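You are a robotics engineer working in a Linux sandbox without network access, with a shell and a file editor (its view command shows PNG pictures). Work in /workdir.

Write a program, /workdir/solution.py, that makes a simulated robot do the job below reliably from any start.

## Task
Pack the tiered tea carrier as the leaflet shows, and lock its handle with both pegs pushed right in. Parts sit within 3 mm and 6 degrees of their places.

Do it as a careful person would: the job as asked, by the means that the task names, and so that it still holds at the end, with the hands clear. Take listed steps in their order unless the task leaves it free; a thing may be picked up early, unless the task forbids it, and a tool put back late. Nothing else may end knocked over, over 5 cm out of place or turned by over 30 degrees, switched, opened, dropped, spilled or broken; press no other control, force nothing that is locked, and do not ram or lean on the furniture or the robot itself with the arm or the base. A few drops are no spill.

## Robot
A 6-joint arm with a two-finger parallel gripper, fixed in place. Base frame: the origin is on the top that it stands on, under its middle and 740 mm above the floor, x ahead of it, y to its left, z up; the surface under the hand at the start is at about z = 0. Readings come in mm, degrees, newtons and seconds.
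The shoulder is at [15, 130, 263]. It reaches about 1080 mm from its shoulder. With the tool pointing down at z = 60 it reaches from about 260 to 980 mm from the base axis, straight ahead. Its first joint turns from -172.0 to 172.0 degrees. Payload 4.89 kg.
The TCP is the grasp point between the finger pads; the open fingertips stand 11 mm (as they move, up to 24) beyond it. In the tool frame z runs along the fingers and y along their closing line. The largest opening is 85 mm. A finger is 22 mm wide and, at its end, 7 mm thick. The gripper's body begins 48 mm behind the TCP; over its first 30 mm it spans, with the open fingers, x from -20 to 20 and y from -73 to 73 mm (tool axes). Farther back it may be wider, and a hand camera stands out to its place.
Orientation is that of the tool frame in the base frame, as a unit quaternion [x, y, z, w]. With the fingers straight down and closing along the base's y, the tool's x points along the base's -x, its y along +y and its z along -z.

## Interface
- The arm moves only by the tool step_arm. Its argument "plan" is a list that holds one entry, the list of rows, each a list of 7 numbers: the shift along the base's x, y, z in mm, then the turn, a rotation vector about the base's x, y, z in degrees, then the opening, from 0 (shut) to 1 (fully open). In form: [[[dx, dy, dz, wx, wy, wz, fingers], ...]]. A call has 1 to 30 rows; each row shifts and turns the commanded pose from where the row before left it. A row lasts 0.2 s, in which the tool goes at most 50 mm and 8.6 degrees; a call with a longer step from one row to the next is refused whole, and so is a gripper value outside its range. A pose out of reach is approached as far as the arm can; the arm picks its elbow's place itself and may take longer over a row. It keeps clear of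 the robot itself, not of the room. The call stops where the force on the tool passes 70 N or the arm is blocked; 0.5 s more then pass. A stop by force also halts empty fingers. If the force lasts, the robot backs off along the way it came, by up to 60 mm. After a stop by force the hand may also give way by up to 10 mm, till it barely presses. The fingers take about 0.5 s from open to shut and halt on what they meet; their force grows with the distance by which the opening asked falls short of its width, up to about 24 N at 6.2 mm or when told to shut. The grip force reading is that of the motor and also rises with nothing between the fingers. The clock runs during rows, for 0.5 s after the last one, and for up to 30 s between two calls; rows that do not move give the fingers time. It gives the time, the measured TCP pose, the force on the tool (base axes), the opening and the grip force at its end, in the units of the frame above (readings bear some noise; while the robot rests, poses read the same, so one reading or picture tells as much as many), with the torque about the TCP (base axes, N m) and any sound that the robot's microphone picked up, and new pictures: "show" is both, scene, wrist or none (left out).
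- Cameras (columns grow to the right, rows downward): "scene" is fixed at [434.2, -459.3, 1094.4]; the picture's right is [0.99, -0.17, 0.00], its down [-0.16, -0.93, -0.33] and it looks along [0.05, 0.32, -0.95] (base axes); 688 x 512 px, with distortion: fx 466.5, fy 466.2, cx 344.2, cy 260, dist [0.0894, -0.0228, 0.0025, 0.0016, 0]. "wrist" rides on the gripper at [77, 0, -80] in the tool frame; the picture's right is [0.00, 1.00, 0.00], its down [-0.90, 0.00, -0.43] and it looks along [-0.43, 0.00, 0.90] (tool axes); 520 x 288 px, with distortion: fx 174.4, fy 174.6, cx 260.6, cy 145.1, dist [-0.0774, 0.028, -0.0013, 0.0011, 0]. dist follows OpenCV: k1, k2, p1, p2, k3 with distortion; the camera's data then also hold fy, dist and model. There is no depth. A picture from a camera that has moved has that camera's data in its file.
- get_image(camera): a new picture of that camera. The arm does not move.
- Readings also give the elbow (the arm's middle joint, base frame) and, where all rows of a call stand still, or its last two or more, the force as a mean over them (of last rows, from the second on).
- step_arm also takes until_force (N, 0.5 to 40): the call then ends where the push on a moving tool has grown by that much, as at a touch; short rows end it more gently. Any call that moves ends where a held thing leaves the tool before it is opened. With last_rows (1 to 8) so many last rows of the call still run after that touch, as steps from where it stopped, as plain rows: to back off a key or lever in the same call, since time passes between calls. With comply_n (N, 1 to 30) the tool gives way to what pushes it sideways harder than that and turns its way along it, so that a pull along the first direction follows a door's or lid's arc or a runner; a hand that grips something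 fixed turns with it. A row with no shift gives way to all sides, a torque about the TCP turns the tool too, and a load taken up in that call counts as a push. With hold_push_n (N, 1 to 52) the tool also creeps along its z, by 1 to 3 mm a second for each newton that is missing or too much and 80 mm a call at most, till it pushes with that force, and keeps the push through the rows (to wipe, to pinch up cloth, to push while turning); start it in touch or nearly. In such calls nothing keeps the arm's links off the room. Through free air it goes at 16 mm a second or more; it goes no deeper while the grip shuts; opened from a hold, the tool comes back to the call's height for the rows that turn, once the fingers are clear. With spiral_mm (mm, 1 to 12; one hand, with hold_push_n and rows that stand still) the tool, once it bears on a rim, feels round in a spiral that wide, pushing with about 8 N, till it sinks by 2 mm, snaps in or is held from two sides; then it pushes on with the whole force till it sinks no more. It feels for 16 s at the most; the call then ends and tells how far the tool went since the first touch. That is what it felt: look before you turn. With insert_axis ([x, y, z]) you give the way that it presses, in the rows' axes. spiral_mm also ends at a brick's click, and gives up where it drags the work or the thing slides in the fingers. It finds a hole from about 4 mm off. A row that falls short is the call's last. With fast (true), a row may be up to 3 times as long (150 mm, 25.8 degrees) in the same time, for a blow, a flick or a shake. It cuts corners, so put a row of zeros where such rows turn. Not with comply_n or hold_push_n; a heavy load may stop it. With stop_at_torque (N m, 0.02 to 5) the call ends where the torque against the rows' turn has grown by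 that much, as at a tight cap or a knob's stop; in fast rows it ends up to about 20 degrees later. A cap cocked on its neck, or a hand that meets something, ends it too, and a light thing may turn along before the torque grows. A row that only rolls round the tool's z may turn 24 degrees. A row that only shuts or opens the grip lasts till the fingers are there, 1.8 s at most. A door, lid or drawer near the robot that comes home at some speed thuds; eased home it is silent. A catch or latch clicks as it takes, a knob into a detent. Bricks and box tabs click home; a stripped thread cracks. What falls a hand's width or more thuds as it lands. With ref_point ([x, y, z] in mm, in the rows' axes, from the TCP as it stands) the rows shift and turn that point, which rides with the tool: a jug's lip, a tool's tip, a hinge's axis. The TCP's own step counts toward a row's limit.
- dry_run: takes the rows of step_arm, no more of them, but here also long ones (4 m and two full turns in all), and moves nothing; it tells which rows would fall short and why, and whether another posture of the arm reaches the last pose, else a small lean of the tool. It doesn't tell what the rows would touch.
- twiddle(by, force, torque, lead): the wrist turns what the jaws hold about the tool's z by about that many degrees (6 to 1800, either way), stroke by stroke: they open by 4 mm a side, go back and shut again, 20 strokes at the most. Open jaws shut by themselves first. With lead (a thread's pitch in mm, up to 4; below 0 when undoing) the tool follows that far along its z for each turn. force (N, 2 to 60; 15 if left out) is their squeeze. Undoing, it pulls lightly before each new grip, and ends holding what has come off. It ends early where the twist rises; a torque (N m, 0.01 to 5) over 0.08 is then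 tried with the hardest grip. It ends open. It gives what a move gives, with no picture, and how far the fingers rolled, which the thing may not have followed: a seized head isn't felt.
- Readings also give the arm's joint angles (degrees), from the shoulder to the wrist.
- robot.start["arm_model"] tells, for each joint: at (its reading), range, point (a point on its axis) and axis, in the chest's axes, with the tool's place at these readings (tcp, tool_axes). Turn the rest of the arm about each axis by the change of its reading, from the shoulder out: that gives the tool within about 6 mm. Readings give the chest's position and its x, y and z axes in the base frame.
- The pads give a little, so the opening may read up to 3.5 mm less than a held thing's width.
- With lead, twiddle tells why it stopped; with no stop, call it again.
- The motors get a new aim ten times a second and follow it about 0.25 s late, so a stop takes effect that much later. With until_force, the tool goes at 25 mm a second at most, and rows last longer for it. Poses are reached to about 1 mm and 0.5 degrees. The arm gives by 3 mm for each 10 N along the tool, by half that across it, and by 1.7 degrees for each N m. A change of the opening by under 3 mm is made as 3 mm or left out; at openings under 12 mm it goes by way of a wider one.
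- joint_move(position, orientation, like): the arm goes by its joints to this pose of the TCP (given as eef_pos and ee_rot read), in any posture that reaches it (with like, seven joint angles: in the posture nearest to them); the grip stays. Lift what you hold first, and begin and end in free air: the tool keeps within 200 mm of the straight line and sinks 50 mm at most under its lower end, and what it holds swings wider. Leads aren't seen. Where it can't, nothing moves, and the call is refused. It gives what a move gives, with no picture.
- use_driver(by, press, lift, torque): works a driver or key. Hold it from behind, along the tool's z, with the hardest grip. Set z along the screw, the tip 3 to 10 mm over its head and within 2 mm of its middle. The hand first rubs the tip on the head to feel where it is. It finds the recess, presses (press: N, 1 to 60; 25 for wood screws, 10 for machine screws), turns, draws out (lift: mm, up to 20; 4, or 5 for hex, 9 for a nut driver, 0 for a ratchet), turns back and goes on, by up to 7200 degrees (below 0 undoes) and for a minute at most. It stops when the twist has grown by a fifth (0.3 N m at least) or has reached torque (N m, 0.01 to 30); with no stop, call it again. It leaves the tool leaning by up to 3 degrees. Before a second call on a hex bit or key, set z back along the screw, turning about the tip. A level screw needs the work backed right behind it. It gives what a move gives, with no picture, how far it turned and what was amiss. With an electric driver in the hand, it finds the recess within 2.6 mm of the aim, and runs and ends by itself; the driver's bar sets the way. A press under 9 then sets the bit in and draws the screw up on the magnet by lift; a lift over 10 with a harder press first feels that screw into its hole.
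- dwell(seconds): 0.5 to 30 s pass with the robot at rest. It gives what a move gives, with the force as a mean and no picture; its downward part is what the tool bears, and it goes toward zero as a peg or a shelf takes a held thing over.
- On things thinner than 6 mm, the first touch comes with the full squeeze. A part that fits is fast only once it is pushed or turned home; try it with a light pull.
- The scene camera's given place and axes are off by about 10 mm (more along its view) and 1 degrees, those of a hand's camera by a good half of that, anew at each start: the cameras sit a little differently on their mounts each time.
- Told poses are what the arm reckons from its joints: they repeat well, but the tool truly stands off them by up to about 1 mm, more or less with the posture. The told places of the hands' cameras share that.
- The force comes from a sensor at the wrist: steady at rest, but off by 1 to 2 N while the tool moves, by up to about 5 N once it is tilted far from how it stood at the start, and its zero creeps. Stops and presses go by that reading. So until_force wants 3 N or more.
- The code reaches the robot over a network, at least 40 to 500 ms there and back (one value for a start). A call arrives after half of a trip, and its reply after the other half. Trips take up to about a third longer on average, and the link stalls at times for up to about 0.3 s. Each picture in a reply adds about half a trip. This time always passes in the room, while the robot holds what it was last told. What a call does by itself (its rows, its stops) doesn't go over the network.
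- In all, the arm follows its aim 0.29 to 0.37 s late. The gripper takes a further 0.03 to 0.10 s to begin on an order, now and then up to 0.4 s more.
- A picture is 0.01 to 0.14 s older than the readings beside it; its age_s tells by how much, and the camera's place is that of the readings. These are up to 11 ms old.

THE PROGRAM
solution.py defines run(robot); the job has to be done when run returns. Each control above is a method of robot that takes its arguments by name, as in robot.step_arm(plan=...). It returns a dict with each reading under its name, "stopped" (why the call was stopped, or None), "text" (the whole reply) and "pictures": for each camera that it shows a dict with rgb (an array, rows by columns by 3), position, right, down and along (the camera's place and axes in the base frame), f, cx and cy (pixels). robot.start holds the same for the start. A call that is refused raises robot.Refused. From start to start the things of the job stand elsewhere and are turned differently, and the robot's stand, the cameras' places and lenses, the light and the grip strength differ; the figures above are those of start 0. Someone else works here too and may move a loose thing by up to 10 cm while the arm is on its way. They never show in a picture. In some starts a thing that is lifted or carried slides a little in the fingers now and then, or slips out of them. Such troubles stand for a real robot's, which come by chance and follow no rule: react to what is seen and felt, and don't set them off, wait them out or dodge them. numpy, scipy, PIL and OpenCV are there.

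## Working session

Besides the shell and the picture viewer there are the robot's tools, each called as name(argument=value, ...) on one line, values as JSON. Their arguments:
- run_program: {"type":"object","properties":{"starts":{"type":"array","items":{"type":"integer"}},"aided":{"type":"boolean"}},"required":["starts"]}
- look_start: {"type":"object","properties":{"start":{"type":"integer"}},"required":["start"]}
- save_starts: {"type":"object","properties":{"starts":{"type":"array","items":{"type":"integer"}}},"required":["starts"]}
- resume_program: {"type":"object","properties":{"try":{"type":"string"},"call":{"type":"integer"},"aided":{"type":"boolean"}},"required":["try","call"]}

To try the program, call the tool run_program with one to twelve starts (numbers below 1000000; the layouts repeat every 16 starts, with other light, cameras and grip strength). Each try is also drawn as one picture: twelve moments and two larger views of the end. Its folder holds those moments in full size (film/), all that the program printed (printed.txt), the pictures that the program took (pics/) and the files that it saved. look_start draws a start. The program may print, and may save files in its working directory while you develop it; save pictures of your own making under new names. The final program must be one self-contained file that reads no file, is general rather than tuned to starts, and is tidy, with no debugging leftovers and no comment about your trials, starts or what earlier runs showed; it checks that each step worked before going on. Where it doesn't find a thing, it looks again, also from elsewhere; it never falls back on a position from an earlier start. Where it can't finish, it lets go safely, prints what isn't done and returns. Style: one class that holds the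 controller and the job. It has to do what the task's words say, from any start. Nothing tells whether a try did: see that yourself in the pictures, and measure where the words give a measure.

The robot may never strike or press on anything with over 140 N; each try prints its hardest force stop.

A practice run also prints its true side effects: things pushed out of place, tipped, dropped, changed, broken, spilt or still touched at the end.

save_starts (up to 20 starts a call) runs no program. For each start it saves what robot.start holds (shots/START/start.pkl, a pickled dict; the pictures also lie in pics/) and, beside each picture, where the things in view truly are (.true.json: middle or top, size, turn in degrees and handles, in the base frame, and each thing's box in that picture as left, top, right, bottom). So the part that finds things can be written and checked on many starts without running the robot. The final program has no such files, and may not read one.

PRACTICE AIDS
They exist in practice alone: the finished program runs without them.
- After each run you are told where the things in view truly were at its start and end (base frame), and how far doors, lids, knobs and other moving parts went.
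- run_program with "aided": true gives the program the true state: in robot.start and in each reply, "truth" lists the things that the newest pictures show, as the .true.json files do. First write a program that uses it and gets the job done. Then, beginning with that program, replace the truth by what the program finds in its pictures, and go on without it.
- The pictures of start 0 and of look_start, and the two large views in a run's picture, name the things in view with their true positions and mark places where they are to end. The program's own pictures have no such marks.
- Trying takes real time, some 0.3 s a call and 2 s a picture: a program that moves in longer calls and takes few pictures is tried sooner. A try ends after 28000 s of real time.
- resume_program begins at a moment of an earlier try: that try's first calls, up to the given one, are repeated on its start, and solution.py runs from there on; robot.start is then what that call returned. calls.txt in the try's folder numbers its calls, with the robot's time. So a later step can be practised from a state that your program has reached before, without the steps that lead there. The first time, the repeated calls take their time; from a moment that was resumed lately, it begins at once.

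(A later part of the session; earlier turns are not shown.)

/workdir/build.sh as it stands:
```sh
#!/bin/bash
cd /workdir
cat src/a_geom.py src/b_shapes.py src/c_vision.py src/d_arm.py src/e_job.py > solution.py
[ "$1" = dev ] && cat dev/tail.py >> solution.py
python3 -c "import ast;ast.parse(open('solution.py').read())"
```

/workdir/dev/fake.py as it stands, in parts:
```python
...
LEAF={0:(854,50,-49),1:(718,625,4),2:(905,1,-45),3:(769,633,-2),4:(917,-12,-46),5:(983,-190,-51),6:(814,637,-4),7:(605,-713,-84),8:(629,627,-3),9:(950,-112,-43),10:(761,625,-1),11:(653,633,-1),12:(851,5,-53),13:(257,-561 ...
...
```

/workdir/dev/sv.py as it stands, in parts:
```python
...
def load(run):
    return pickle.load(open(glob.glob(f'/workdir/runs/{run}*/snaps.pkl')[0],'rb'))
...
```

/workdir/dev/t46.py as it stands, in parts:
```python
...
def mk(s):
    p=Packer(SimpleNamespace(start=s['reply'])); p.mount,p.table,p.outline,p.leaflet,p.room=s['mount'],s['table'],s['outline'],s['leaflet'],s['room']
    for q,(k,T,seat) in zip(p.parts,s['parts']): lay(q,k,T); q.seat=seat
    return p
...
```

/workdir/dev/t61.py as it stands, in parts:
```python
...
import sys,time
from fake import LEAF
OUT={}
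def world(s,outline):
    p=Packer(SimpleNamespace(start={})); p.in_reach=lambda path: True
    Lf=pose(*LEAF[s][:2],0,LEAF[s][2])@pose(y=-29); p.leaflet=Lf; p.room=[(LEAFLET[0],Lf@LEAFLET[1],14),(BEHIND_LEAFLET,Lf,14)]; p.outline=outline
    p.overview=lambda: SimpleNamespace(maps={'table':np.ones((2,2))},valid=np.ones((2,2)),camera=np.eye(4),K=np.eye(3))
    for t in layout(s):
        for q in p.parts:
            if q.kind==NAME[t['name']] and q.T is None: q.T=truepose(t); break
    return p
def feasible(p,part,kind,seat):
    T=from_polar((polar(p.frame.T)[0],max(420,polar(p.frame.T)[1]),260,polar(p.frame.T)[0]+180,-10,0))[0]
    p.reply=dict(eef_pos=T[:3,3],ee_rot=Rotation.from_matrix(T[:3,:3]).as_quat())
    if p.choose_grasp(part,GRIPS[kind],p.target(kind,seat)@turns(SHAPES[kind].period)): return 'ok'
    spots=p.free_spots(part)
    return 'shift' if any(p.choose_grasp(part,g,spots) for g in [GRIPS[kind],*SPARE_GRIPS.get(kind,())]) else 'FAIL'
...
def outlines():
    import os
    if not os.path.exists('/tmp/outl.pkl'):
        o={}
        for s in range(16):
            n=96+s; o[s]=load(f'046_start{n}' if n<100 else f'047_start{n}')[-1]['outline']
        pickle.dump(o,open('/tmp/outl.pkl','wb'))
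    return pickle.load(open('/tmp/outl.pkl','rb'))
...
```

```bash
cd /workdir; sed -n 420,817p src/e_job.py
```

```text
        costs += sum(2 * np.exp(-(((takes - miss) / [0.4, 0.4, 0.4, 30]) ** 2).sum((2, 3))) for miss in part.misses)
        for side, i in cheapest(list(np.ndindex(costs.shape)), costs.ravel(), 20):
            grasp = takes[side, i]
            hover = self.way_in(grasp, part)
            shifts = None if hover is None else way_out(grasp, grips.rise, grips.width, others, (part.shape.boxes, inv(grips.poses[i]), others))
            path = None if shifts is None else route(self.tool(), hover, grips.wide, self.obstacles(), None, 42)
            if path is not None and self.in_reach(np.r_[path, [grasp], [shifted(grasp, shift) for shift in shifts]]):
                part.T = sides[side]
                return SimpleNamespace(part=part, path=path, hold=grips.poses[i], back=inv(grasp) @ hover, shifts=shifts)
        return None

    def pick(self, plan):
        """Take a part up as planned. Tells whether it was there to be taken."""
        part, self.opening = plan.part, plan.part.grips.wide
        part.misses.append(part.T @ plan.hold)
        views = [self.snap(plan.path)]
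        if not self.track(part, views):
            return False
        near = twist(untwist(plan.back) * 42 / np.linalg.norm(plan.back[:3, 3]))
        views.append(self.snap(self.straight(part.T @ plan.hold @ near, 20)))
        if not self.track(part, views):
            self.move(self.straight(views[0].tool, 20))
            return False
        self.move(self.straight(part.T @ plan.hold, 5), until_force=8)
        self.close_on(part, inv(plan.hold))
        part.misses.pop()
        if is_big(part) and gap(part.T, self.frame.T) < 35 and abs(wrap(yaw_of(part.T) - yaw_of(self.frame.T), 180)) < 20:
            self.straighten()
        else:
            self.move(through([self.tool()] + [shifted(self.tool(), shift) for shift in plan.shifts], 12))
        return True

    def straighten(self):
        """Lift a part that lies askew between the posts square to them, and check by its weight that it has come free.
        If one end stands high it is raised further, for the part would jam on its way to the level."""
        part, start, force = self.held.part, self.tool(), self.reply["wrist_force"][2]
        slope = np.degrees(np.arcsin(part.T[2, 0]))
        steeper = about(part.shape.middle, pose(pitch=-(slope + 13 * np.sign(slope)) * (abs(slope) > 13)))
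        height = carry(part.T, corners(hull(part.shape.boxes)[0])[::2])[:, 2].max() + 10
        self.move(self.straight(self.aim(nearest_turn(180, self.frame.T, part.T) @ pose(z=height) @ steeper), 3))
        if force - self.reply["wrist_force"][2] > 4.5:
            self.move(self.straight(start, 3))
            self.let_go()
            raise RuntimeError(f"the {part.kind} is wedged between the posts")

    def close_on(self, part, in_hand):
        """Shut the fingers, and check by their opening, and for a big part by a picture, that they hold it as meant."""
        look, seen = is_big(part) and part.grips is GRIPS[part.kind], None
        self.grip(0, "wrist" if look else "none")
        if abs(self.reply["opening"] - part.grips.width) > part.grips.slack:
            mislay(part, part.T[:3, 3])
            raise RuntimeError(f"the fingers didn't close on the {part.kind}")
        if look:
            view = self.last_view()
            fit = fit_edges(part.shape, view.tool @ in_hand, [view], IN_FINGERS, 2.5)
            if fit.share < 0.15:
                raise RuntimeError(f"the {part.kind} isn't held as meant")
            seen = inv(view.tool) @ fit.T if fit.share > 0.4 else in_hand
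            in_hand = in_hand @ twist(untwist(inv(in_hand) @ seen) / 2)
        self.held = SimpleNamespace(part=part, origin=part.T, T=in_hand, seen=seen)

    def fetch(self, loose, targets):
        """Go for one of some parts that are alike, to hold it in a way that suits one of the targets; if none can be held so, shift one."""
        loose.sort(key=lambda part: gap(part.T, targets[0]))
        plan = next(filter(None, (self.choose_grasp(part, GRIPS[part.kind], targets) for part in loose if is_ready(part))), None)
        if plan:
            self.pick(plan)
        else:
            self.shift(loose[0])

    # ------------------------------------------------------------ putting a part down

    def aim(self, target, shift=(0, 0, 0)):
        """The tool pose that holds the part shifted from a target, along the target's axes."""
        return target @ pose(*shift) @ inv(self.held.T)

    def offset(self, target):
        """Where the held part is, as seen from a target."""
        return (inv(target) @ self.tool() @ self.held.T)[:3, 3]

    def lower(self, target):
        """Lower the held part gently until it rests, or has been pushed up a little in a weak grip. Gives its height above the target."""
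        self.step(line(self.tool(), self.aim(target, -7 * UP), 1.2, True), until_force=5)
        return self.offset(target)[2]

    def let_go(self):
        part = self.held.part
        part.T, self.held = self.tool() @ self.held.T, None
        self.grip(part.grips.loose)

    def withdraw(self, height=75):
        """Rise straight up, open the hand and take a picture."""
        self.move(self.straight(shifted(self.tool(), height * UP), 20))
        self.opening = OPEN
        return self.snap(np.repeat([self.tool()], 2, axis=0))

    def free_spots(self, part):
        """Poses on the table, turned in all ways, that are clear of all that is known; best on the way from the part
        to the carrier, well away from the leaflet and the table's edge, and where a fresh picture shows the table bare."""
        bearing, box, view, spots = polar(self.frame.T)[0], hull(part.shape.boxes), self.overview(), []
        here = self.tool() if self.held else part.T
        places = from_polar([(bearing + aside, radius, 0, 0, 0, 0) for aside in range(-90, 91, 5) for radius in range(400, 761, 40)]) @ DOWN
        patch = lattice(*[np.linspace(low - 40, high + 40, 4) for low, high in box.reshape(3, 2)[:2]], [0])
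        for turn in turns(30):
            poses = np.array([T for T in places @ turn if all(self.on_table(point, 0) for point in carry(T, patch))]).reshape(-1, 4, 4)
            bare = colour_map(view, "table")[pixels(view, project(view, carry(poses, patch))[0])].mean(1)
            gaps = body_gaps(poses, box, self.obstacles(without=part))
            costs = 6 * (crowding((gaps.min(1, keepdims=True) - 10) / 4) - bare) + 3 * np.exp(-gaps[:, :len(self.room)] / 110).sum(1)
            costs += [(gap(T, here) + gap(T, self.frame.T)) / 200 + ((polar(T)[1] - 560) / 170) ** 2
                      + 2 * (not self.on_table(T[:3, 3], 130)) for T in poses]
            spots += cheapest(poses, costs, 12)[::3]
        if not spots:
            raise RuntimeError(f"there is no room for the {part.kind}")
        return np.array(spots)

    def set_down(self, spots):
        """Stand the held part on the table in one of these poses, best a near one."""
        part = self.held.part
        targets = cheapest(spots, self.put_costs(part, spots @ inv(self.held.T)) + [gap(T, self.tool()) / 300 for T in spots], 8)
        number, path = self.way_to([self.aim(target, 45 * UP) for target in targets])
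        self.move(path)
        if not self.step(self.straight(self.aim(targets[number], 12 * UP), 5), until_force=6):
            self.lower(targets[number])
        self.let_go()
        part.T = pose(*part.T[:2, 3], 0, yaw_of(part.T))
        if part.fallen:
            mislay(part, part.T[:3, 3])
        self.move(self.straight(self.tool() @ pose(z=-45), 10))
        self.withdraw()

    def transfer(self, part, grips, spots, lie, tip=np.eye(4)):
        """Move a part to one of these poses, tipping it into a lie on the way. Tells whether there was a way to do so."""
        plan = self.choose_grasp(part, grips, spots @ inv(tip))
        if plan and self.pick(plan):
            self.held.T = self.held.T @ tip
            lay(part, lie, part.T @ tip)
            self.set_down(spots)
        return bool(plan)

    def shift(self, part):
        """Move a part to a free spot where it can be held in any way. One that has fallen over is tipped back,
        or else put where that can be done."""
        usual = part.grips = GRIPS[part.lie]
        spots, ways = self.free_spots(part), []
        if part.lie == "lid upside down":
            ways = [(grips, spots @ down, "lid", swung) for grips, down, swung in LID_FLIPS]
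        else:
            if part.lie in LIES:
                tip = tip_over(part.lie)
                ways = [(usual, spots, LIES[part.lie][0], tip)]
                costs = self.put_costs(part, spots[:, None] @ usual.poses) + self.put_costs(part, spots[:, None] @ inv(tip) @ usual.poses).min(0)
                spots = spots[np.argsort(costs.min(1) + [gap(T, part.T) / 300 for T in spots])[:10]]
            ways += [(grips, spots, part.lie) for grips in [usual, *SPARE_GRIPS.get(part.lie, ())]]
        if not any(self.transfer(part, *way) for way in ways):
            mislay(part, part.T[:3, 3])
            raise RuntimeError(f"there is no way to hold the {part.kind}")

    # ------------------------------------------------------------ packing

    def target(self, kind, seat):
        """Where a part belongs; it follows the tier that it stands in or on."""
        tiers = [part.seat for part in self.packed() if "tier" in part.kind]
        if not tiers or kind in ("handle", "peg"):
            return self.frame.T @ seat
        return self.frame.T @ pose(*tiers[-1][:2, 3], 0, wrap(yaw_of(tiers[-1]), 180)) @ seat

    def line_up(self, path, **options):
        """Move, then measure the held part and the carrier. Tells whether the carrier was made out."""
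        view = self.snap(path, **options)
        self.track_held(view)
        return self.track_carrier(view, [(self.held.part.shape.boxes, view.tool @ self.held.T)])

    def peeks(self):
        """Tool poses nearby, the best first, from which the hand and the held part hide little of the carrier."""
        view, edges = self.last_view(), carry(self.frame.T, self.carrier().edges[::4, :3])
        place, into = view.tool[:3, 3], inv(view.tool @ self.held.T)
        goals, costs = [], []
        for shift, turn in itertools.product(np.vstack([ring(70, 8, 20), ring(120, 12, 20)]), (0, -45, 45, -90, 90)):
            goals.append(about(place, pose(*shift, turn)) @ view.tool)
            points = carry(view.tool @ inv(goals[-1]), edges)
            hidden = blocked(carry(into, points), (into @ view.camera)[:3, 3], self.held.part.shape.boxes, 3)
            costs.append(-8 * (view.valid[pixels(view, project(view, points)[0])] * ~hidden).mean())
        rolls = solve_arm(np.array([view.tool] + goals)).joints[:, 5]
        return cheapest(goals, costs + np.abs(rolls[1:] - rolls[0]) / 90 + crowding(clearances(np.array(goals), *self.outfit())), 12)

    def peek(self):
        """Measure the carrier from beside it; failing that, put the held part back and look from all round."""
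        peeks = self.peeks()
        if any(self.line_up(self.way_to(peeks[first::3])[1]) for first in range(3)):
            return
        self.put_back()
        any(self.track_carrier(self.look_at(self.frame.T[:3, 3] + 60 * UP, 330, yaw_of(self.frame.T) + turn)) for turn in (45, 135, 225, 315))
        raise RuntimeError("the carrier can't be made out")

    def bring(self, seat, shift):
        """Carry the held part to a shift from its seat. Gives the seat, turned as suits the hand."""
        part = self.held.part
        seats = seat @ turns(part.shape.period)
        seats = cheapest(seats, self.put_costs(part, self.frame.T @ seats @ inv(self.held.T)), 6)
        if not seats:
            self.set_down(self.free_spots(part))
            raise RuntimeError(f"the {part.kind} had to be held in another way")
        number, path = self.way_to([self.aim(self.frame.T @ seat, shift) for seat in seats])
        before = self.frame.T
        if not self.line_up(path):
            self.peek()
        if gap(before, self.frame.T) > 8 or abs(wrap(yaw_of(before) - yaw_of(self.frame.T))) > 5:
            raise RuntimeError("the carrier has been moved")
        self.move(self.way_to([self.aim(self.frame.T @ seats[number], shift)])[1])
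        return seats[number]

    def measure_seat(self, part, seat, view):
        """How far a part that was let go in the carrier lies from its seat, and how well that is seen.
        A big part hides most of the carrier, whose earlier pose is kept if the part agrees with it better."""
        before, expected = self.frame.T, self.target(part.kind, seat)
        self.track_carrier(view, [(part.shape.boxes, part.T)])
        target, screens = self.target(part.kind, seat), [(self.carrier().boxes, self.frame.T)]
        fit = max((fit_edges(part.shape, T, [view], (3, 3, 1.5, 2, 2, 3), screens=screens) for T in (target, part.T)), key=lambda fit: fit.share)
        part.T = fit.T
        if is_big(part) and gap(expected, fit.T) < gap(target, fit.T) - 0.7:
            self.set_frame(before)
        return inv(self.target(part.kind, seat)) @ fit.T, fit.share

    def sits(self, part, seat, view):
        """Tells whether a picture shows a part right in its seat; if so, it counts as packed.
        A tier has little play, so the rest of its offset is an error in the carrier's pose."""
        kind = part.kind
        off, share = self.measure_seat(part, seat, view)
        if share < 0.4 or np.linalg.norm(off[:2, 3]) > 2.5 or off[2, 3] > 2.2 or tilt_of(off) > (2 if "tier" in kind or kind == "lid" else 5):
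            part.fallen = True
            if share < 0.4:
                mislay(part, part.T[:3, 3])
            return False
        target, off = self.target(kind, seat), np.r_[off[:2, 3], 0, yaw_of(off)] * ("tier" in kind)
        part.seat = inv(self.frame.T) @ target @ pose(*(off / 2).clip(-PLAY, PLAY))
        self.set_frame(target @ pose(*off) @ inv(part.seat))
        return True

    def descend(self, place, shift):
        """Lower the held part to a shift from a place in the carrier, and line it up there.
        A big part that catches on a post turns in the fingers, so it is put back to be taken afresh."""
        part = self.held.part
        if trouble := self.attempt(partial(self.line_up, self.straight(self.aim(place, shift), 5), until_force=6)):
            if is_big(part):
                part.snags += 1
                self.get_clear()
                self.put_back()
            raise trouble

    def put(self, seat):
        """Lower the held part into its seat, let go, and check that it sits there. After snags it is aimed a little aside."""
        part, kind = self.held.part, self.held.part.kind
        big, sidestep = is_big(part), pose(SIDESTEPS[part.snags % len(SIDESTEPS)])
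        ready = (32 if kind == "handle" else 9 if big else 14) * UP
        seat = self.bring(sidestep @ seat, (OVER_POSTS - seat[2, 3]) * UP)
        for aside in ((0, 0, 0), *ring(1.3, 6)[[0, 3, 2, 5, 4, 1]]):
            self.descend(self.frame.T @ seat, ready + 2 * UP)
            target = self.target(kind, seat) @ pose(*aside)
            self.move(self.straight(self.aim(target, ready), 3))
            if self.lower(target) < (2.8 if big else 12):
                break
        else:
            raise RuntimeError(f"the {kind} doesn't go down into its place")
        self.let_go()
        if not self.sits(part, inv(sidestep) @ seat, self.withdraw()):
            raise RuntimeError(f"the {kind} doesn't sit right")

    def insert_peg(self, seat):
        """Feel the handle's height with the held peg's head, feed the peg into its hole, let go, and push it home."""
        part = self.held.part
        self.bring(seat @ PEG_REST, 30 * UP)
        self.descend(self.frame.T @ seat @ PEG_REST, 13 * UP)
        home = self.frame.T @ seat
        self.held.T = self.held.T @ pose(z=-self.lower(home @ PEG_REST))
        if not self.reply["stopped"]:
            raise RuntimeError("the handle can't be felt with the peg")
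        around = [self.aim(home @ PEG_REST, shift) for shift in ((0, 0, 4), (-22, 0, 4))] + [self.aim(home, (-31, 0, 2))]
        self.move(through([self.tool()] + around, 6))
        for aside, rise in ((0, 0), (0, -0.8), (0, 0.8), (1.2, 0), (-1.2, 0)):
            start, end = (self.aim(home @ pose(x, aside, rise) @ PEG_SLANT) for x in (-28, -14))
            self.move(self.straight(start, 2))
            self.step(line(self.tool(), end, 1.5, True), until_force=5)
            if self.offset(home)[0] > -19:
                self.let_go()
                return self.push_peg(part, seat)
        self.move(self.straight(self.aim(home, (-32, 0, 1)), 5))
        raise RuntimeError("the peg doesn't go into its hole")

    def peg_gap(self, part, seat, view):
        """How far a peg in its hole is from home, or None if it isn't seen there."""
        self.track_carrier(view, [(part.shape.boxes, part.T)])
        screens = [(self.carrier().boxes, self.frame.T)]
        fit = max((fit_edges(part.shape, self.frame.T @ seat @ pose(-out), [view], (3, 1, 0.3, 1, 1, 2), screens=screens)
                   for out in range(0, 25, 3)), key=lambda fit: fit.share)
        if fit.share < 0.45:
            return None
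        part.T = fit.T
        return -(inv(self.frame.T @ seat) @ fit.T)[0, 3]

    def push_peg(self, part, seat):
        """Push a peg that is in its hole right in with the shut fingertips, and check it."""
        for beyond in (1.5, 2.5, 4, None):
            out = self.peg_gap(part, seat, self.withdraw(50))
            if out is None:
                out = self.peg_gap(part, seat, self.look_at(part.T[:3, 3], 190, yaw_of(part.T) + 90))
            if out is None:
                mislay(part, part.T[:3, 3])
                raise RuntimeError("the peg isn't in its hole")
            if out < 1 and beyond != 1.5:
                part.seat = seat
                return self.set_frame(self.frame.T)
            if beyond is None:
                raise RuntimeError("the peg doesn't go right in")
            home, self.opening = self.frame.T @ seat, 0
            costs = crowding(np.min([clearances(home @ pose(x) @ PEG_PUSHES, 0, self.obstacles(without=part)) for x in (0, -out - 6)], axis=0))
            pushes = cheapest(PEG_PUSHES, costs + 0.2 * np.arange(len(costs)) - PEG_PUSHES[:, :3, 0] @ (inv(home) @ self.tool())[:3, 0], 4)
            number, path = self.way_to([home @ pose(-out - 6, 0, 30) @ push for push in pushes])
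            self.move(path)
            self.move(self.straight(home @ pose(-out - 6) @ pushes[number], 5), until_force=6)
            self.step(line(self.tool(), home @ pose(beyond) @ pushes[number], 1.5, True), until_force=4 + 2 * beyond)
            self.move(self.straight(home @ pose(-8) @ pushes[number], 5))

    def check_seat(self, part, seat):
        """Look whether a part that has got near its seat by itself sits right."""
        view = self.look_at(part.T[:3, 3] + part.shape.height * UP, 200, polar(self.tool())[3] + 40)
        return self.track(part, [view]) and self.sits(part, nearest_turn(part.shape.period, seat, inv(self.frame.T) @ part.T), view)

    def do_step(self, kind, seat):
        """Bring one part of a kind to its seat, going on from wherever an earlier attempt has left it."""
        loose = [part for part in self.parts if part.kind == kind and part.seat is None]
        if self.held and self.held.part.grips is not GRIPS[kind]:
            self.put_back()
        for _ in range(TRIES):
            if self.held:
                return self.insert_peg(seat) if kind == "peg" else self.put(seat)
            for part in loose:
                if part.T is None:
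                    self.hunt(part)
                off = inv(self.target(kind, seat)) @ part.T
                if part.lie == kind and np.linalg.norm(off[:3, 3]) < 25:
                    if kind == "peg" and abs(off[1, 3]) < 5 and abs(yaw_of(off)) < 25:
                        return self.push_peg(part, seat)
                    if kind != "peg" and self.check_seat(part, seat):
                        return
            if all(part.T is not None for part in loose):
                self.fetch(loose, self.target(kind, seat) @ turns(SHAPES[kind].period))
        raise RuntimeError(f"the {kind} can't be taken up")

    # ------------------------------------------------------------ the whole job

    def get_clear(self):
        """Raise the hand. It keeps hold of what it carries, and eases off anything else."""
        if not self.held and self.opening == 0:
            self.grip(min(self.reply["opening"] + 12, OPEN))
        start = self.tool()
        for height in (120, 60, 30) if start[2, 3] < 260 else ():
            keys = [shifted(start, shift) for shift in way_out(start, height, *self.outfit()) or [height * UP]]
            if self.in_reach(np.array(keys)):
                self.step(through([start] + keys, 15))
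                return

    def put_back(self):
        """Stand what the hand holds on the table, best where it came from."""
        if self.held:
            part, origin = self.held.part, self.held.origin
            self.set_down(origin @ turns(part.shape.period) if origin[2, 3] < 2 and not part.fallen else self.free_spots(part))

    def attempt(self, *actions):
        """Run actions in turn. Gives the trouble that ended them, if any: a failed check, a refused call or a useless picture."""
        try:
            for action in actions:
                action()
        except (RuntimeError, self.robot.Refused, ValueError) as trouble:
            return trouble
        return None

    def insist(self, action):
        """Try an action a few times, now and then with a fresh grip. Gives the last trouble if all tries fail."""
        trouble = self.attempt(action)
        for again in range(1, TRIES):
            if trouble:
                self.attempt(self.get_clear, self.look_again)
                trouble = self.attempt(*([] if again % 2 else [self.put_back]), action)
        return trouble

    def pack(self):
        trouble = self.insist(self.take_stock)
        for kind, seat in STEPS:
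            trouble = trouble or self.insist(partial(self.do_step, kind, seat))
        if trouble:
            self.insist(self.put_back)
            left = ", ".join(kind for kind, _ in STEPS[len(self.packed()) - 1:])
            print(f"Not done, because {trouble}. Still to be packed: {left}.")
        self.attempt(self.get_clear)


def run(robot):
    Packer(robot).pack()
```

```bash
cd /workdir/dev; python3 - <<'E'
import re
s=open('t61.py').read()
a=s.index('def world'); b=s.index('def feasible')
s=s[:a]+'''def world(s,x):
    p=mk(x); p.in_reach=lambda path: True
    p.overview=lambda: SimpleNamespace(maps={'table':np.ones((2,2))},valid=np.ones((2,2)),camera=np.eye(4),K=np.eye(3))
    return p
'''+s[b:]
s=s.replace("from fake import LEAF\n","")
s=s.replace("[-1]['outline']","[12]").replace('/tmp/outl.pkl','/tmp/outl2.pkl')
open('t61.py','w').write(s)
E
sed -n 1,60p ../src/c_vision.py | head -80; cat t60.py; python3 - <<'E'
import sys; sys.path.insert(0,'/workdir/dev')
from t46 import *
S=load('046_start96')
for i in range(5,16): print(i,S[i]['call'],S[i]['held'] is not None and S[i]['held'],[seat is not None for k,T,seat in S[i]['parts']].count(True))
E
```

```text
# ---------------------------------------------------------------- pictures

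CAMERA_MOUNT = pose(76.84, 0, -80) @ pose(pitch=-25.43) @ pose(yaw=90)

# Ranges of log(red / green), log(blue / green) and log(brightness), less those of the table top.
COLOURS = {
    "table": ((-0.06, 0.06), (-0.2, 0.09), (-1.8, 0.7)),
    "dark": ((0.03, 0.5), (-0.5, 0.0), (-9, -0.3)),
    "white": ((0.045, 0.3), (-0.38, -0.04), (-1.6, 1.2)),
    "paper": ((0.08, 0.3), (-0.4, -0.09), (-0.5, 0.9)),
    "red": ((0.52, 9), (-1.0, 0.2), (-9, 9)),
    "tan": ((0.17, 0.6), (-0.9, -0.22), (-1.4, 0.7)),
    "gold": ((0.17, 0.48), (-1.0, -0.38), (-1.3, 0.7)),
    "yellow": ((0.17, 0.62), (-9, -0.42), (-1.4, 0.9)),
    "deep yellow": ((0.17, 0.62), (-9, -0.72), (-2.2, 0.9)),
    "green": ((-9, 0.0), (-9, -0.16), (-2.0, 0.7)),
}
UNLIKE_GOLD = {"yellow": "deep yellow"}


def fingertip(opening):
    """How far the fingertips stand beyond the TCP."""
    return 24 - 13 * (opening / 85) ** 2


def camera_pose(picture):
    T = pose(*picture["position"])
    T[:3, :3] = Rotation.from_matrix(np.array([picture["right"], picture["down"], picture["along"]]).T).as_matrix()
    return T


def make_view(picture, camera):
    """A picture without distortion, with its camera's pose and the pixels that count."""
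    K = np.array([[picture["f"], 0, picture["cx"]], [0, picture.get("fy", picture["f"]), picture["cy"]], [0, 0, 1.0]])
    height, width = picture["rgb"].shape[:2]
    u, v = cv2.initUndistortRectifyMap(K, np.array(picture.get("dist", [0] * 5), float), None, K, (width, height), cv2.CV_32FC1)
    rgb = cv2.remap(picture["rgb"].astype(np.float32), u, v, cv2.INTER_CUBIC, borderMode=cv2.BORDER_REPLICATE)
    rgb = cv2.GaussianBlur(rgb.clip(0, 255), (0, 0), 0.6)
    valid = ((u > 1) & (u < width - 2) & (v > 1) & (v < height - 2)).astype(np.uint8)
    valid[[0, -1]] = valid[:, [0, -1]] = 0
    log = np.log(rgb + 8)
    tone = np.dstack([log[..., 0] - log[..., 1], log[..., 2] - log[..., 1], log.mean(2)])
    return SimpleNamespace(K=K, rgb=rgb, tone=tone, valid=valid, camera=camera, tool=None, table=None, maps={})


def project(view, points):
    """Pixels and depths of points in the base frame."""
    q = (points - view.camera[:3, 3].astype(points.dtype)) @ (view.camera[:3, :3] @ view.K.T).astype(points.dtype)
    return np.where(q[..., 2:] > 10, q[..., :2] / np.maximum(q[..., 2:], 10), -1), q[..., 2]


def pixels(view, uv):
    height, width = view.valid.shape
    return (uv[..., 1] + 0.5).clip(0, height - 1).astype(np.intp), (uv[..., 0] + 0.5).clip(0, width - 1).astype(np.intp)


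def mask_hand(view, opening, margin):
    h, tip = opening / 2, fingertip(opening)
    pieces = [corners((-11, 11, h, h + 7, tip - 38, tip)), corners((-9, 9, h, h + 14, tip - 38, tip - 4)),
from t46 import *
import collections,time
S=load('051_start890911'); s=[s for s in S if s['call']==84][0]; s2=S[S.index(s)+1] if False else [x for x in S if x['call']>84][0]
p=mk(s2); p.reply=s['reply']; p.in_reach=lambda path: True
part=p.parts[4]; part.T=s['parts'][4][1]; grips=part.grips=GRIPS['cup tier']
sides=part.T@turns(180); takes=(sides[:,None]@grips.poses).reshape(-1,4,4); others=p.obstacles(without=part)
g=clearances(takes,grips.wide,p.obstacles(part)); ok=np.where(g.min(1)>=0)[0]; print(len(takes),len(ok))
free=clearances(takes,grips.wide,[]); print('without obstacles',(free.min(1)>=0).sum())
for k in ok[np.argsort(crowding(g[ok]))][:40]:
    grasp=takes[k]; i=k%len(grips.poses)
    hover=p.way_in(grasp,part)
    sh=way_out(grasp,grips.rise,grips.width,others,(part.shape.boxes,inv(grips.poses[i]),others))
    path=None if hover is None else route(p.tool(),hover,grips.wide,p.obstacles(),None,42)
    print(polar(grasp).round(),grasp[:3,3].round(),round(g[k].min(),1),g[k].argmin(),'in',hover is not None,'out',sh and sh[-1].round(),'route',path is not None)
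pickle.dump((s,s2),open('/tmp/s60.pkl','wb'))
5 12 False 1
6 16 False 1
7 19 False 1
8 21 False 1
9 23 False 1
10 25 False 1
11 27 False 1
12 28 False 1
13 30 ('caddy tier', array([[ 9.99991653e-01, -4.08583314e-03, -4.99272651e-07,
        -8.50956678e-02],
       [-4.08583314e-03, -9.99991653e-01, -9.21161405e-06,
         5.23664189e+01],
       [-4.61631366e-07,  9.21357710e-06, -1.00000000e+00,
         4.39345727e+01],
       [ 0.00000000e+00,  0.00000000e+00,  0.00000000e+00,
         1.00000000e+00]]), array([[1., 0., 0., 0.],
       [0., 1., 0., 0.],
       [0., 0., 1., 0.],
       [0., 0., 0., 1.]]), array([[ 9.99966612e-01, -8.17159806e-03, -1.03617825e-06,
        -1.70191336e-01],
       [-8.17159808e-03, -9.99966612e-01, -1.84211113e-05,
         5.27328377e+01],
       [-8.85613740e-07,  1.84289634e-05, -1.00000000e+00,
         4.39339204e+01],
       [ 0.00000000e+00,  0.00000000e+00,  0.00000000e+00,
         1.00000000e+00]])) 1
14 33 ('caddy tier', array([[ 9.99991653e-01, -4.08583314e-03, -4.99272651e-07,
        -8.50956678e-02],
       [-4.08583314e-03, -9.99991653e-01, -9.21161405e-06,
         5.23664189e+01],
       [-4.61631366e-07,  9.21357710e-06, -1.00000000e+00,
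         4.39345727e+01],
       [ 0.00000000e+00,  0.00000000e+00,  0.00000000e+00,
         1.00000000e+00]]), array([[1., 0., 0., 0.],
       [0., 1., 0., 0.],
       [0., 0., 1., 0.],
       [0., 0., 0., 1.]]), array([[ 9.99966612e-01, -8.17159806e-03, -1.03617825e-06,
        -1.70191336e-01],
       [-8.17159808e-03, -9.99966612e-01, -1.84211113e-05,
         5.27328377e+01],
       [-8.85613740e-07,  1.84289634e-05, -1.00000000e+00,
         4.39339204e+01],
       [ 0.00000000e+00,  0.00000000e+00,  0.00000000e+00,
         1.00000000e+00]])) 1
15 33 ('caddy tier', array([[ 9.99995638e-01,  2.95366279e-03, -4.99272651e-07,
        -8.50958094e-02],
       [ 2.95366279e-03, -9.99995638e-01, -9.21161405e-06,
         5.23664163e+01],
       [-5.26478475e-07,  9.21009918e-06, -1.00000000e+00,
         4.36509461e+01],
       [ 0.00000000e+00,  0.00000000e+00,  0.00000000e+00,
         1.00000000e+00]]), array([[1., 0., 0., 0.],
       [0., 1., 0., 0.],
       [0., 0., 1., 0.],
       [0., 0., 0., 1.]]), array([[ 9.99999359e-01, -1.13217717e-03, -1.03617825e-06,
        -1.70191630e-01],
       [-1.13217719e-03, -9.99999359e-01, -1.84211113e-05,
         5.27328325e+01],
       [-1.01532163e-06,  1.84222726e-05, -1.00000000e+00,
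         4.36502939e+01],
       [ 0.00000000e+00,  0.00000000e+00,  0.00000000e+00,
         1.00000000e+00]])) 1
```

```bash
cd /workdir/dev; python3 -c "
from t61 import *
print(len(O))"; export OMP_NUM_THREADS=1 OPENBLAS_NUM_THREADS=1; (timeout 500 python3 t61.py f 0 1 2 3 4 5 6 7 > /tmp/f1.txt 2>&1 &) ; timeout 500 python3 t61.py f 8 9 10 11 12 13 14 15 > /tmp/f2.txt 2>&1; sleep 5; cat /tmp/f1.txt /tmp/f2.txt
```

```text
16
0 0 [-92. -38.] handle [ 317. -134.] 290 shift 2
8 0 [ 38. -92.] peg [612. 190.] 584 shift 7
checked 41
```

```bash
cd /workdir/dev; sleep 20; cat /tmp/f1.txt; echo; export OMP_NUM_THREADS=1 OPENBLAS_NUM_THREADS=1; (timeout 500 python3 t61.py p 0 1 2 3 4 5 6 7 > /tmp/p1.txt 2>&1 &) ; timeout 500 python3 t61.py p 8 9 10 11 12 13 14 15 > /tmp/p2.txt 2>&1; sleep 20; cat /tmp/p1.txt /tmp/p2.txt
```

```text
0 0 [-92. -38.] handle [ 317. -134.] 290 shift 2
5 0 [-92. -38.] peg [ 526. -282.] 545 shift 6
checked 72

0 4 [-55.   0.] cup tier [163. 104.] 147 shift 6
1 4 [-87. -50.] cup tier [ 70. 134.] 135 shift 6
1 4 [  -0. -100.] cup tier [157.  84.] 128 FAIL 22
2 4 [-55.   0.] cup tier [178. -16.] 119 FAIL 20
3 2 [  -0. -100.] green caddy [-32. 113.] 145 FAIL 1
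4 4 [-87. -50.] cup tier [161. -75.] 126 FAIL 20
4 4 [-55.   0.] cup tier [193. -25.] 135 FAIL 31
6 2 [-87. -50.] green caddy [ 37. 148.] 150 shift 1
6 2 [  -0. -100.] green caddy [123.  98.] 117 FAIL 1
6 4 [-87.  50.] green caddy [123. 198.] 208 FAIL 1
7 4 [-87.  50.] cup tier [ 125. -178.] 190 FAIL 7
checked 148
9 4 [-87. -50.] cup tier [ 161. -102.] 144 FAIL 23
9 4 [-55.   0.] cup tier [193. -52.] 143 FAIL 34
10 4 [-87. -50.] cup tier [118. 122.] 135 shift 8
12 2 [-87. -50.] green caddy [ 41. 141.] 142 shift 1
12 2 [  -0. -100.] green caddy [128.  91.] 113 FAIL 1
12 2 [ 28. -48.] green caddy [155. 143.] 172 FAIL 1
12 4 [-87. -50.] cup tier [168.  45.] 117 FAIL 12
14 2 [-87.  50.] green caddy [154. -62.] 113 shift 2
14 2 [-87. -50.] green caddy [ 154. -162.] 188 shift 1
14 4 [-87.  50.] cup tier [144. 128.] 153 shift 6
14 4 [-55.   0.] cup tier [176.  78.] 140 shift 6
15 2 [ 87. -50.] green caddy [ 85. 110.] 112 FAIL 1
15 2 [ 28. -48.] green caddy [ 26. 112.] 117 FAIL 1
15 4 [-87.  50.] green caddy [ -2. 160.] 171 FAIL 1
15 4 [-87.  50.] cup tier [114. 151.] 161 shift 7
15 4 [  -0. -100.] cup tier [201.   1.] 141 FAIL 25
15 4 [-55.   0.] cup tier [146. 101.] 133 FAIL 19
checked 146
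```

```bash
cd /workdir; cp -r src dev/src_052; ./build.sh dev; cat dev/dig.sh; cat dev/tail.py | head -80; df -h /workdir | tail -1
```

```text
#!/bin/bash
for d in /workdir/runs/$1_start*; do echo "== ${d##*_} $(cat $d/printed.txt | head -3) | $(grep -c SEAT $d/log.txt) seats, xy $(grep SEAT $d/log.txt | sed 's/.*SEAT [a-z ]*(//; s/).*//' | awk '{e=sqrt($1*$1+$2*$2); if(e>m)m=e; if($3>z)z=$3} END{printf "%.1f z %.1f", m,z}') | $(grep PEG $d/log.txt | awk '{printf "%s ", $3}') | $(grep TROUBLE $d/log.txt | cut -c1-70 | sed 's/TROUBLE//; s/ out of the fingers//' | head -12 | tr '\n' ';')"; done


# ======== dev instrumentation
import pickle, time, traceback
_NAME={'carrier frame':'frame','caddy tier':'caddy tier','cup tier':'cup tier','carrier lid':'lid','carrier handle':'handle','green tea caddy':'green caddy','yellow tea caddy':'yellow caddy','tasting cup':'cup','locking peg':'peg','tea carrier leaflet':'leaflet'}
_log=open('log.txt','w'); _snaps=[]; _calls=[0]
def L(*a): print(f'[{_calls[0]}]',*a,file=_log,flush=True)
def _f(v,n=1): return '('+' '.join(f'{x:.{n}f}' for x in v)+')'
def _d(T): u=untwist(T); return _f(u[:3])+_f(np.degrees(u[3:]))
def _wrap(name,after):
    f=getattr(Packer,name)
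    def g(self,*a,**k):
        pre=dict(held=self.held and self.held.T.copy(),frame=self.frame.T,T=getattr(a[0],'T',None) if a and isinstance(a[0],SimpleNamespace) else None,t=time.process_time())
        r=f(self,*a,**k); after(self,r,pre,*a,**k); return r
    setattr(Packer,name,g)
class _R:
    def __init__(s,r): s.r=r; s.start=r.start; s.Refused=r.Refused
    def __getattr__(s,n):
        def g(**k):
            r=getattr(s.r,n)(**k); _calls[0]+=1
            if n=='dry_run' and 'would fall short' in r: L('  dry:',r['text'][:200].replace('\n',' '))
            elif n!='dry_run' and n!='get_image':
                extra=[x for x in r if x not in ('stopped','text','time_s','eef_pos','ee_rot','wrist_force','torque','opening','grasp_force','joint angles','elbow','pictures','truth','chest position','chest axes') and not x.startswith('joints allow') and 'mean' not in x]
                extra=[x for x in extra if not x.startswith('stopped in')]
                if (r['stopped'] and 'as was asked' not in r['stopped']) or extra: L('  stop:',str(r['stopped'])[:70],[(x,r[x]) for x in extra],_f(r['wrist_force']),r['opening'])
            return r
        return g
def _snap(self,v,pre,*a,**k):
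    _snaps.append(dict(call=_calls[0],reply=dict(self.reply),mount=self.mount,table=v.table,held=self.held and (self.held.part.lie,self.held.T.copy(),np.eye(4),self.held.seen),room=self.room,leaflet=self.leaflet,outline=self.outline,parts=[(p.lie,p.T,p.seat) for p in self.parts]))
_wrap('last_view',_snap)
_wrap('learn_mount',lambda s,r,pre,*a: L('mount',_d(inv(CAMERA_MOUNT)@s.mount),len(a[1])))
_wrap('take_stock',lambda s,r,pre: L('stock',[(p.kind,p.T is not None and _f([*p.T[:2,3],yaw_of(p.T)],0)) for p in s.parts],'cpu',round(time.process_time()-pre['t'])))
_wrap('track',lambda s,r,pre,p,v: L(' track',p.lie,r,p.T is not None and _f([*(p.T-pre['T'])[:2,3],wrap(yaw_of(p.T)-yaw_of(pre['T']))]),p.T is not None and is_ready(p) and round(judge(p.lie,p.T,v).quality,2)))
def _th(s,r,pre,v):
    z=(inv(pre['held'])@s.held.T)[2,3]
    y=yaw_of(inv(pre['held'])@s.held.T)
    if abs(z)>1.4 or abs(y)>0.7: L(' slid',round(z,1),round(y,1))
_wrap('track_held',_th)
def _co(s,r,pre,p,H):
    if s.held.seen is None: return L(' closed',s.reply['opening'])
    v=_snaps.pop() and s.last_view(); f=fit_edges(p.shape,v.tool@s.held.seen,[v],(.01,)*6); L(' closed',s.reply['opening'],_f([*(inv(H)@s.held.seen)[:2,3],yaw_of(inv(H)@s.held.seen)]),f'{f.share:.2f}/{f.count:.0f}')
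_wrap('close_on',_co)
_wrap('offset',lambda s,r,pre,t: L(' at',_f(r),'F',_f(s.reply['wrist_force']),'stop' if s.reply['stopped'] else ''))
def _tc(s,r,pre,v,screens=()):
    f=fit_edges(s.carrier(),s.frame.T,[v],(.01,)*6,screens=screens); L(' carrier',_d(inv(pre['frame'])@s.frame.T),r,f'{f.share:.2f}/{f.count:.0f}')
_wrap('track_carrier',_tc)
_wrap('measure_seat',lambda s,r,pre,p,*a: L(' SEAT',p.kind,_d(r[0]),f'{r[1]:.2f}'))
_wrap('peg_gap',lambda s,r,pre,p,*a: L(' PEG',r if r is None else round(r,1)))
_wrap('set_down',lambda s,r,pre,*a: L(' SET DOWN'))
_wrap('attempt',lambda s,r,pre,*a: r and L('TROUBLE',str(r)[:110],*(['ValueError']+traceback.format_tb(r.__traceback__)[-2:] if isinstance(r,ValueError) else [])))
_wrap('choose_grasp',lambda s,r,pre,p,g,t: L('GRASP',p.lie,g.width,r and (_f(polar(p.T@r.hold),0),len(r.shifts)),'cpu',round(time.process_time()-pre['t'],1),'t',s.reply['time_s']))
_wrap('hunt',lambda s,r,pre,p: L('hunted',p.lie,_f([*p.T[:3,3],yaw_of(p.T),tilt_of(p.T)],0)))
_fl=find_lie
def find_lie(kind,views,known,place):
    f=_fl(kind,views,known,place); tr=[t for t in _snaps[-1]['reply'].get('truth',[]) if _NAME.get(t['name'])==kind]
    t=min(tr,key=lambda t:np.linalg.norm(t['centre']-place),default=None); _snaps[-1]['examine']=(kind,len(views),place,t)
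    if f is None: L(' EXAM',kind,len(views),'none',_f(place,0),t and (t['centre'],t['tilt'])); return f
    O=f.T@own_frame(f.lie)
    L(' EXAM',f.lie,len(views),f'r{f.rating:.2f}',f'tilt {tilt_of(O):.0f} z {f.T[2,3]:.0f}',t and f"| true tilt {t['tilt']} z {t['centre'][2]:.0f} err "+_f(carry(O,SHAPES[kind].middle[None])[0]-t['centre'],0)); return f
_wrap('mind_leaflet',lambda s,r,pre,*a: L('leaflet',r and _f([*s.leaflet[:2,3],yaw_of(s.leaflet)],0)))
import os
if os.path.exists('/workdir/dev/hook.py'): exec(open('/workdir/dev/hook.py').read())
_run=run
def run(robot):
    _t=time.time()
    try: _run(_R(robot))
    except Exception: L(traceback.format_exc()[-700:]); print(traceback.format_exc().splitlines()[-1][:100])
    L('real',round(time.time()-_t),'cpu',round(time.process_time()))
    pickle.dump(_snaps,open('snaps.pkl','wb'))
/dev/vda        252G   16G   66G  20% /
```

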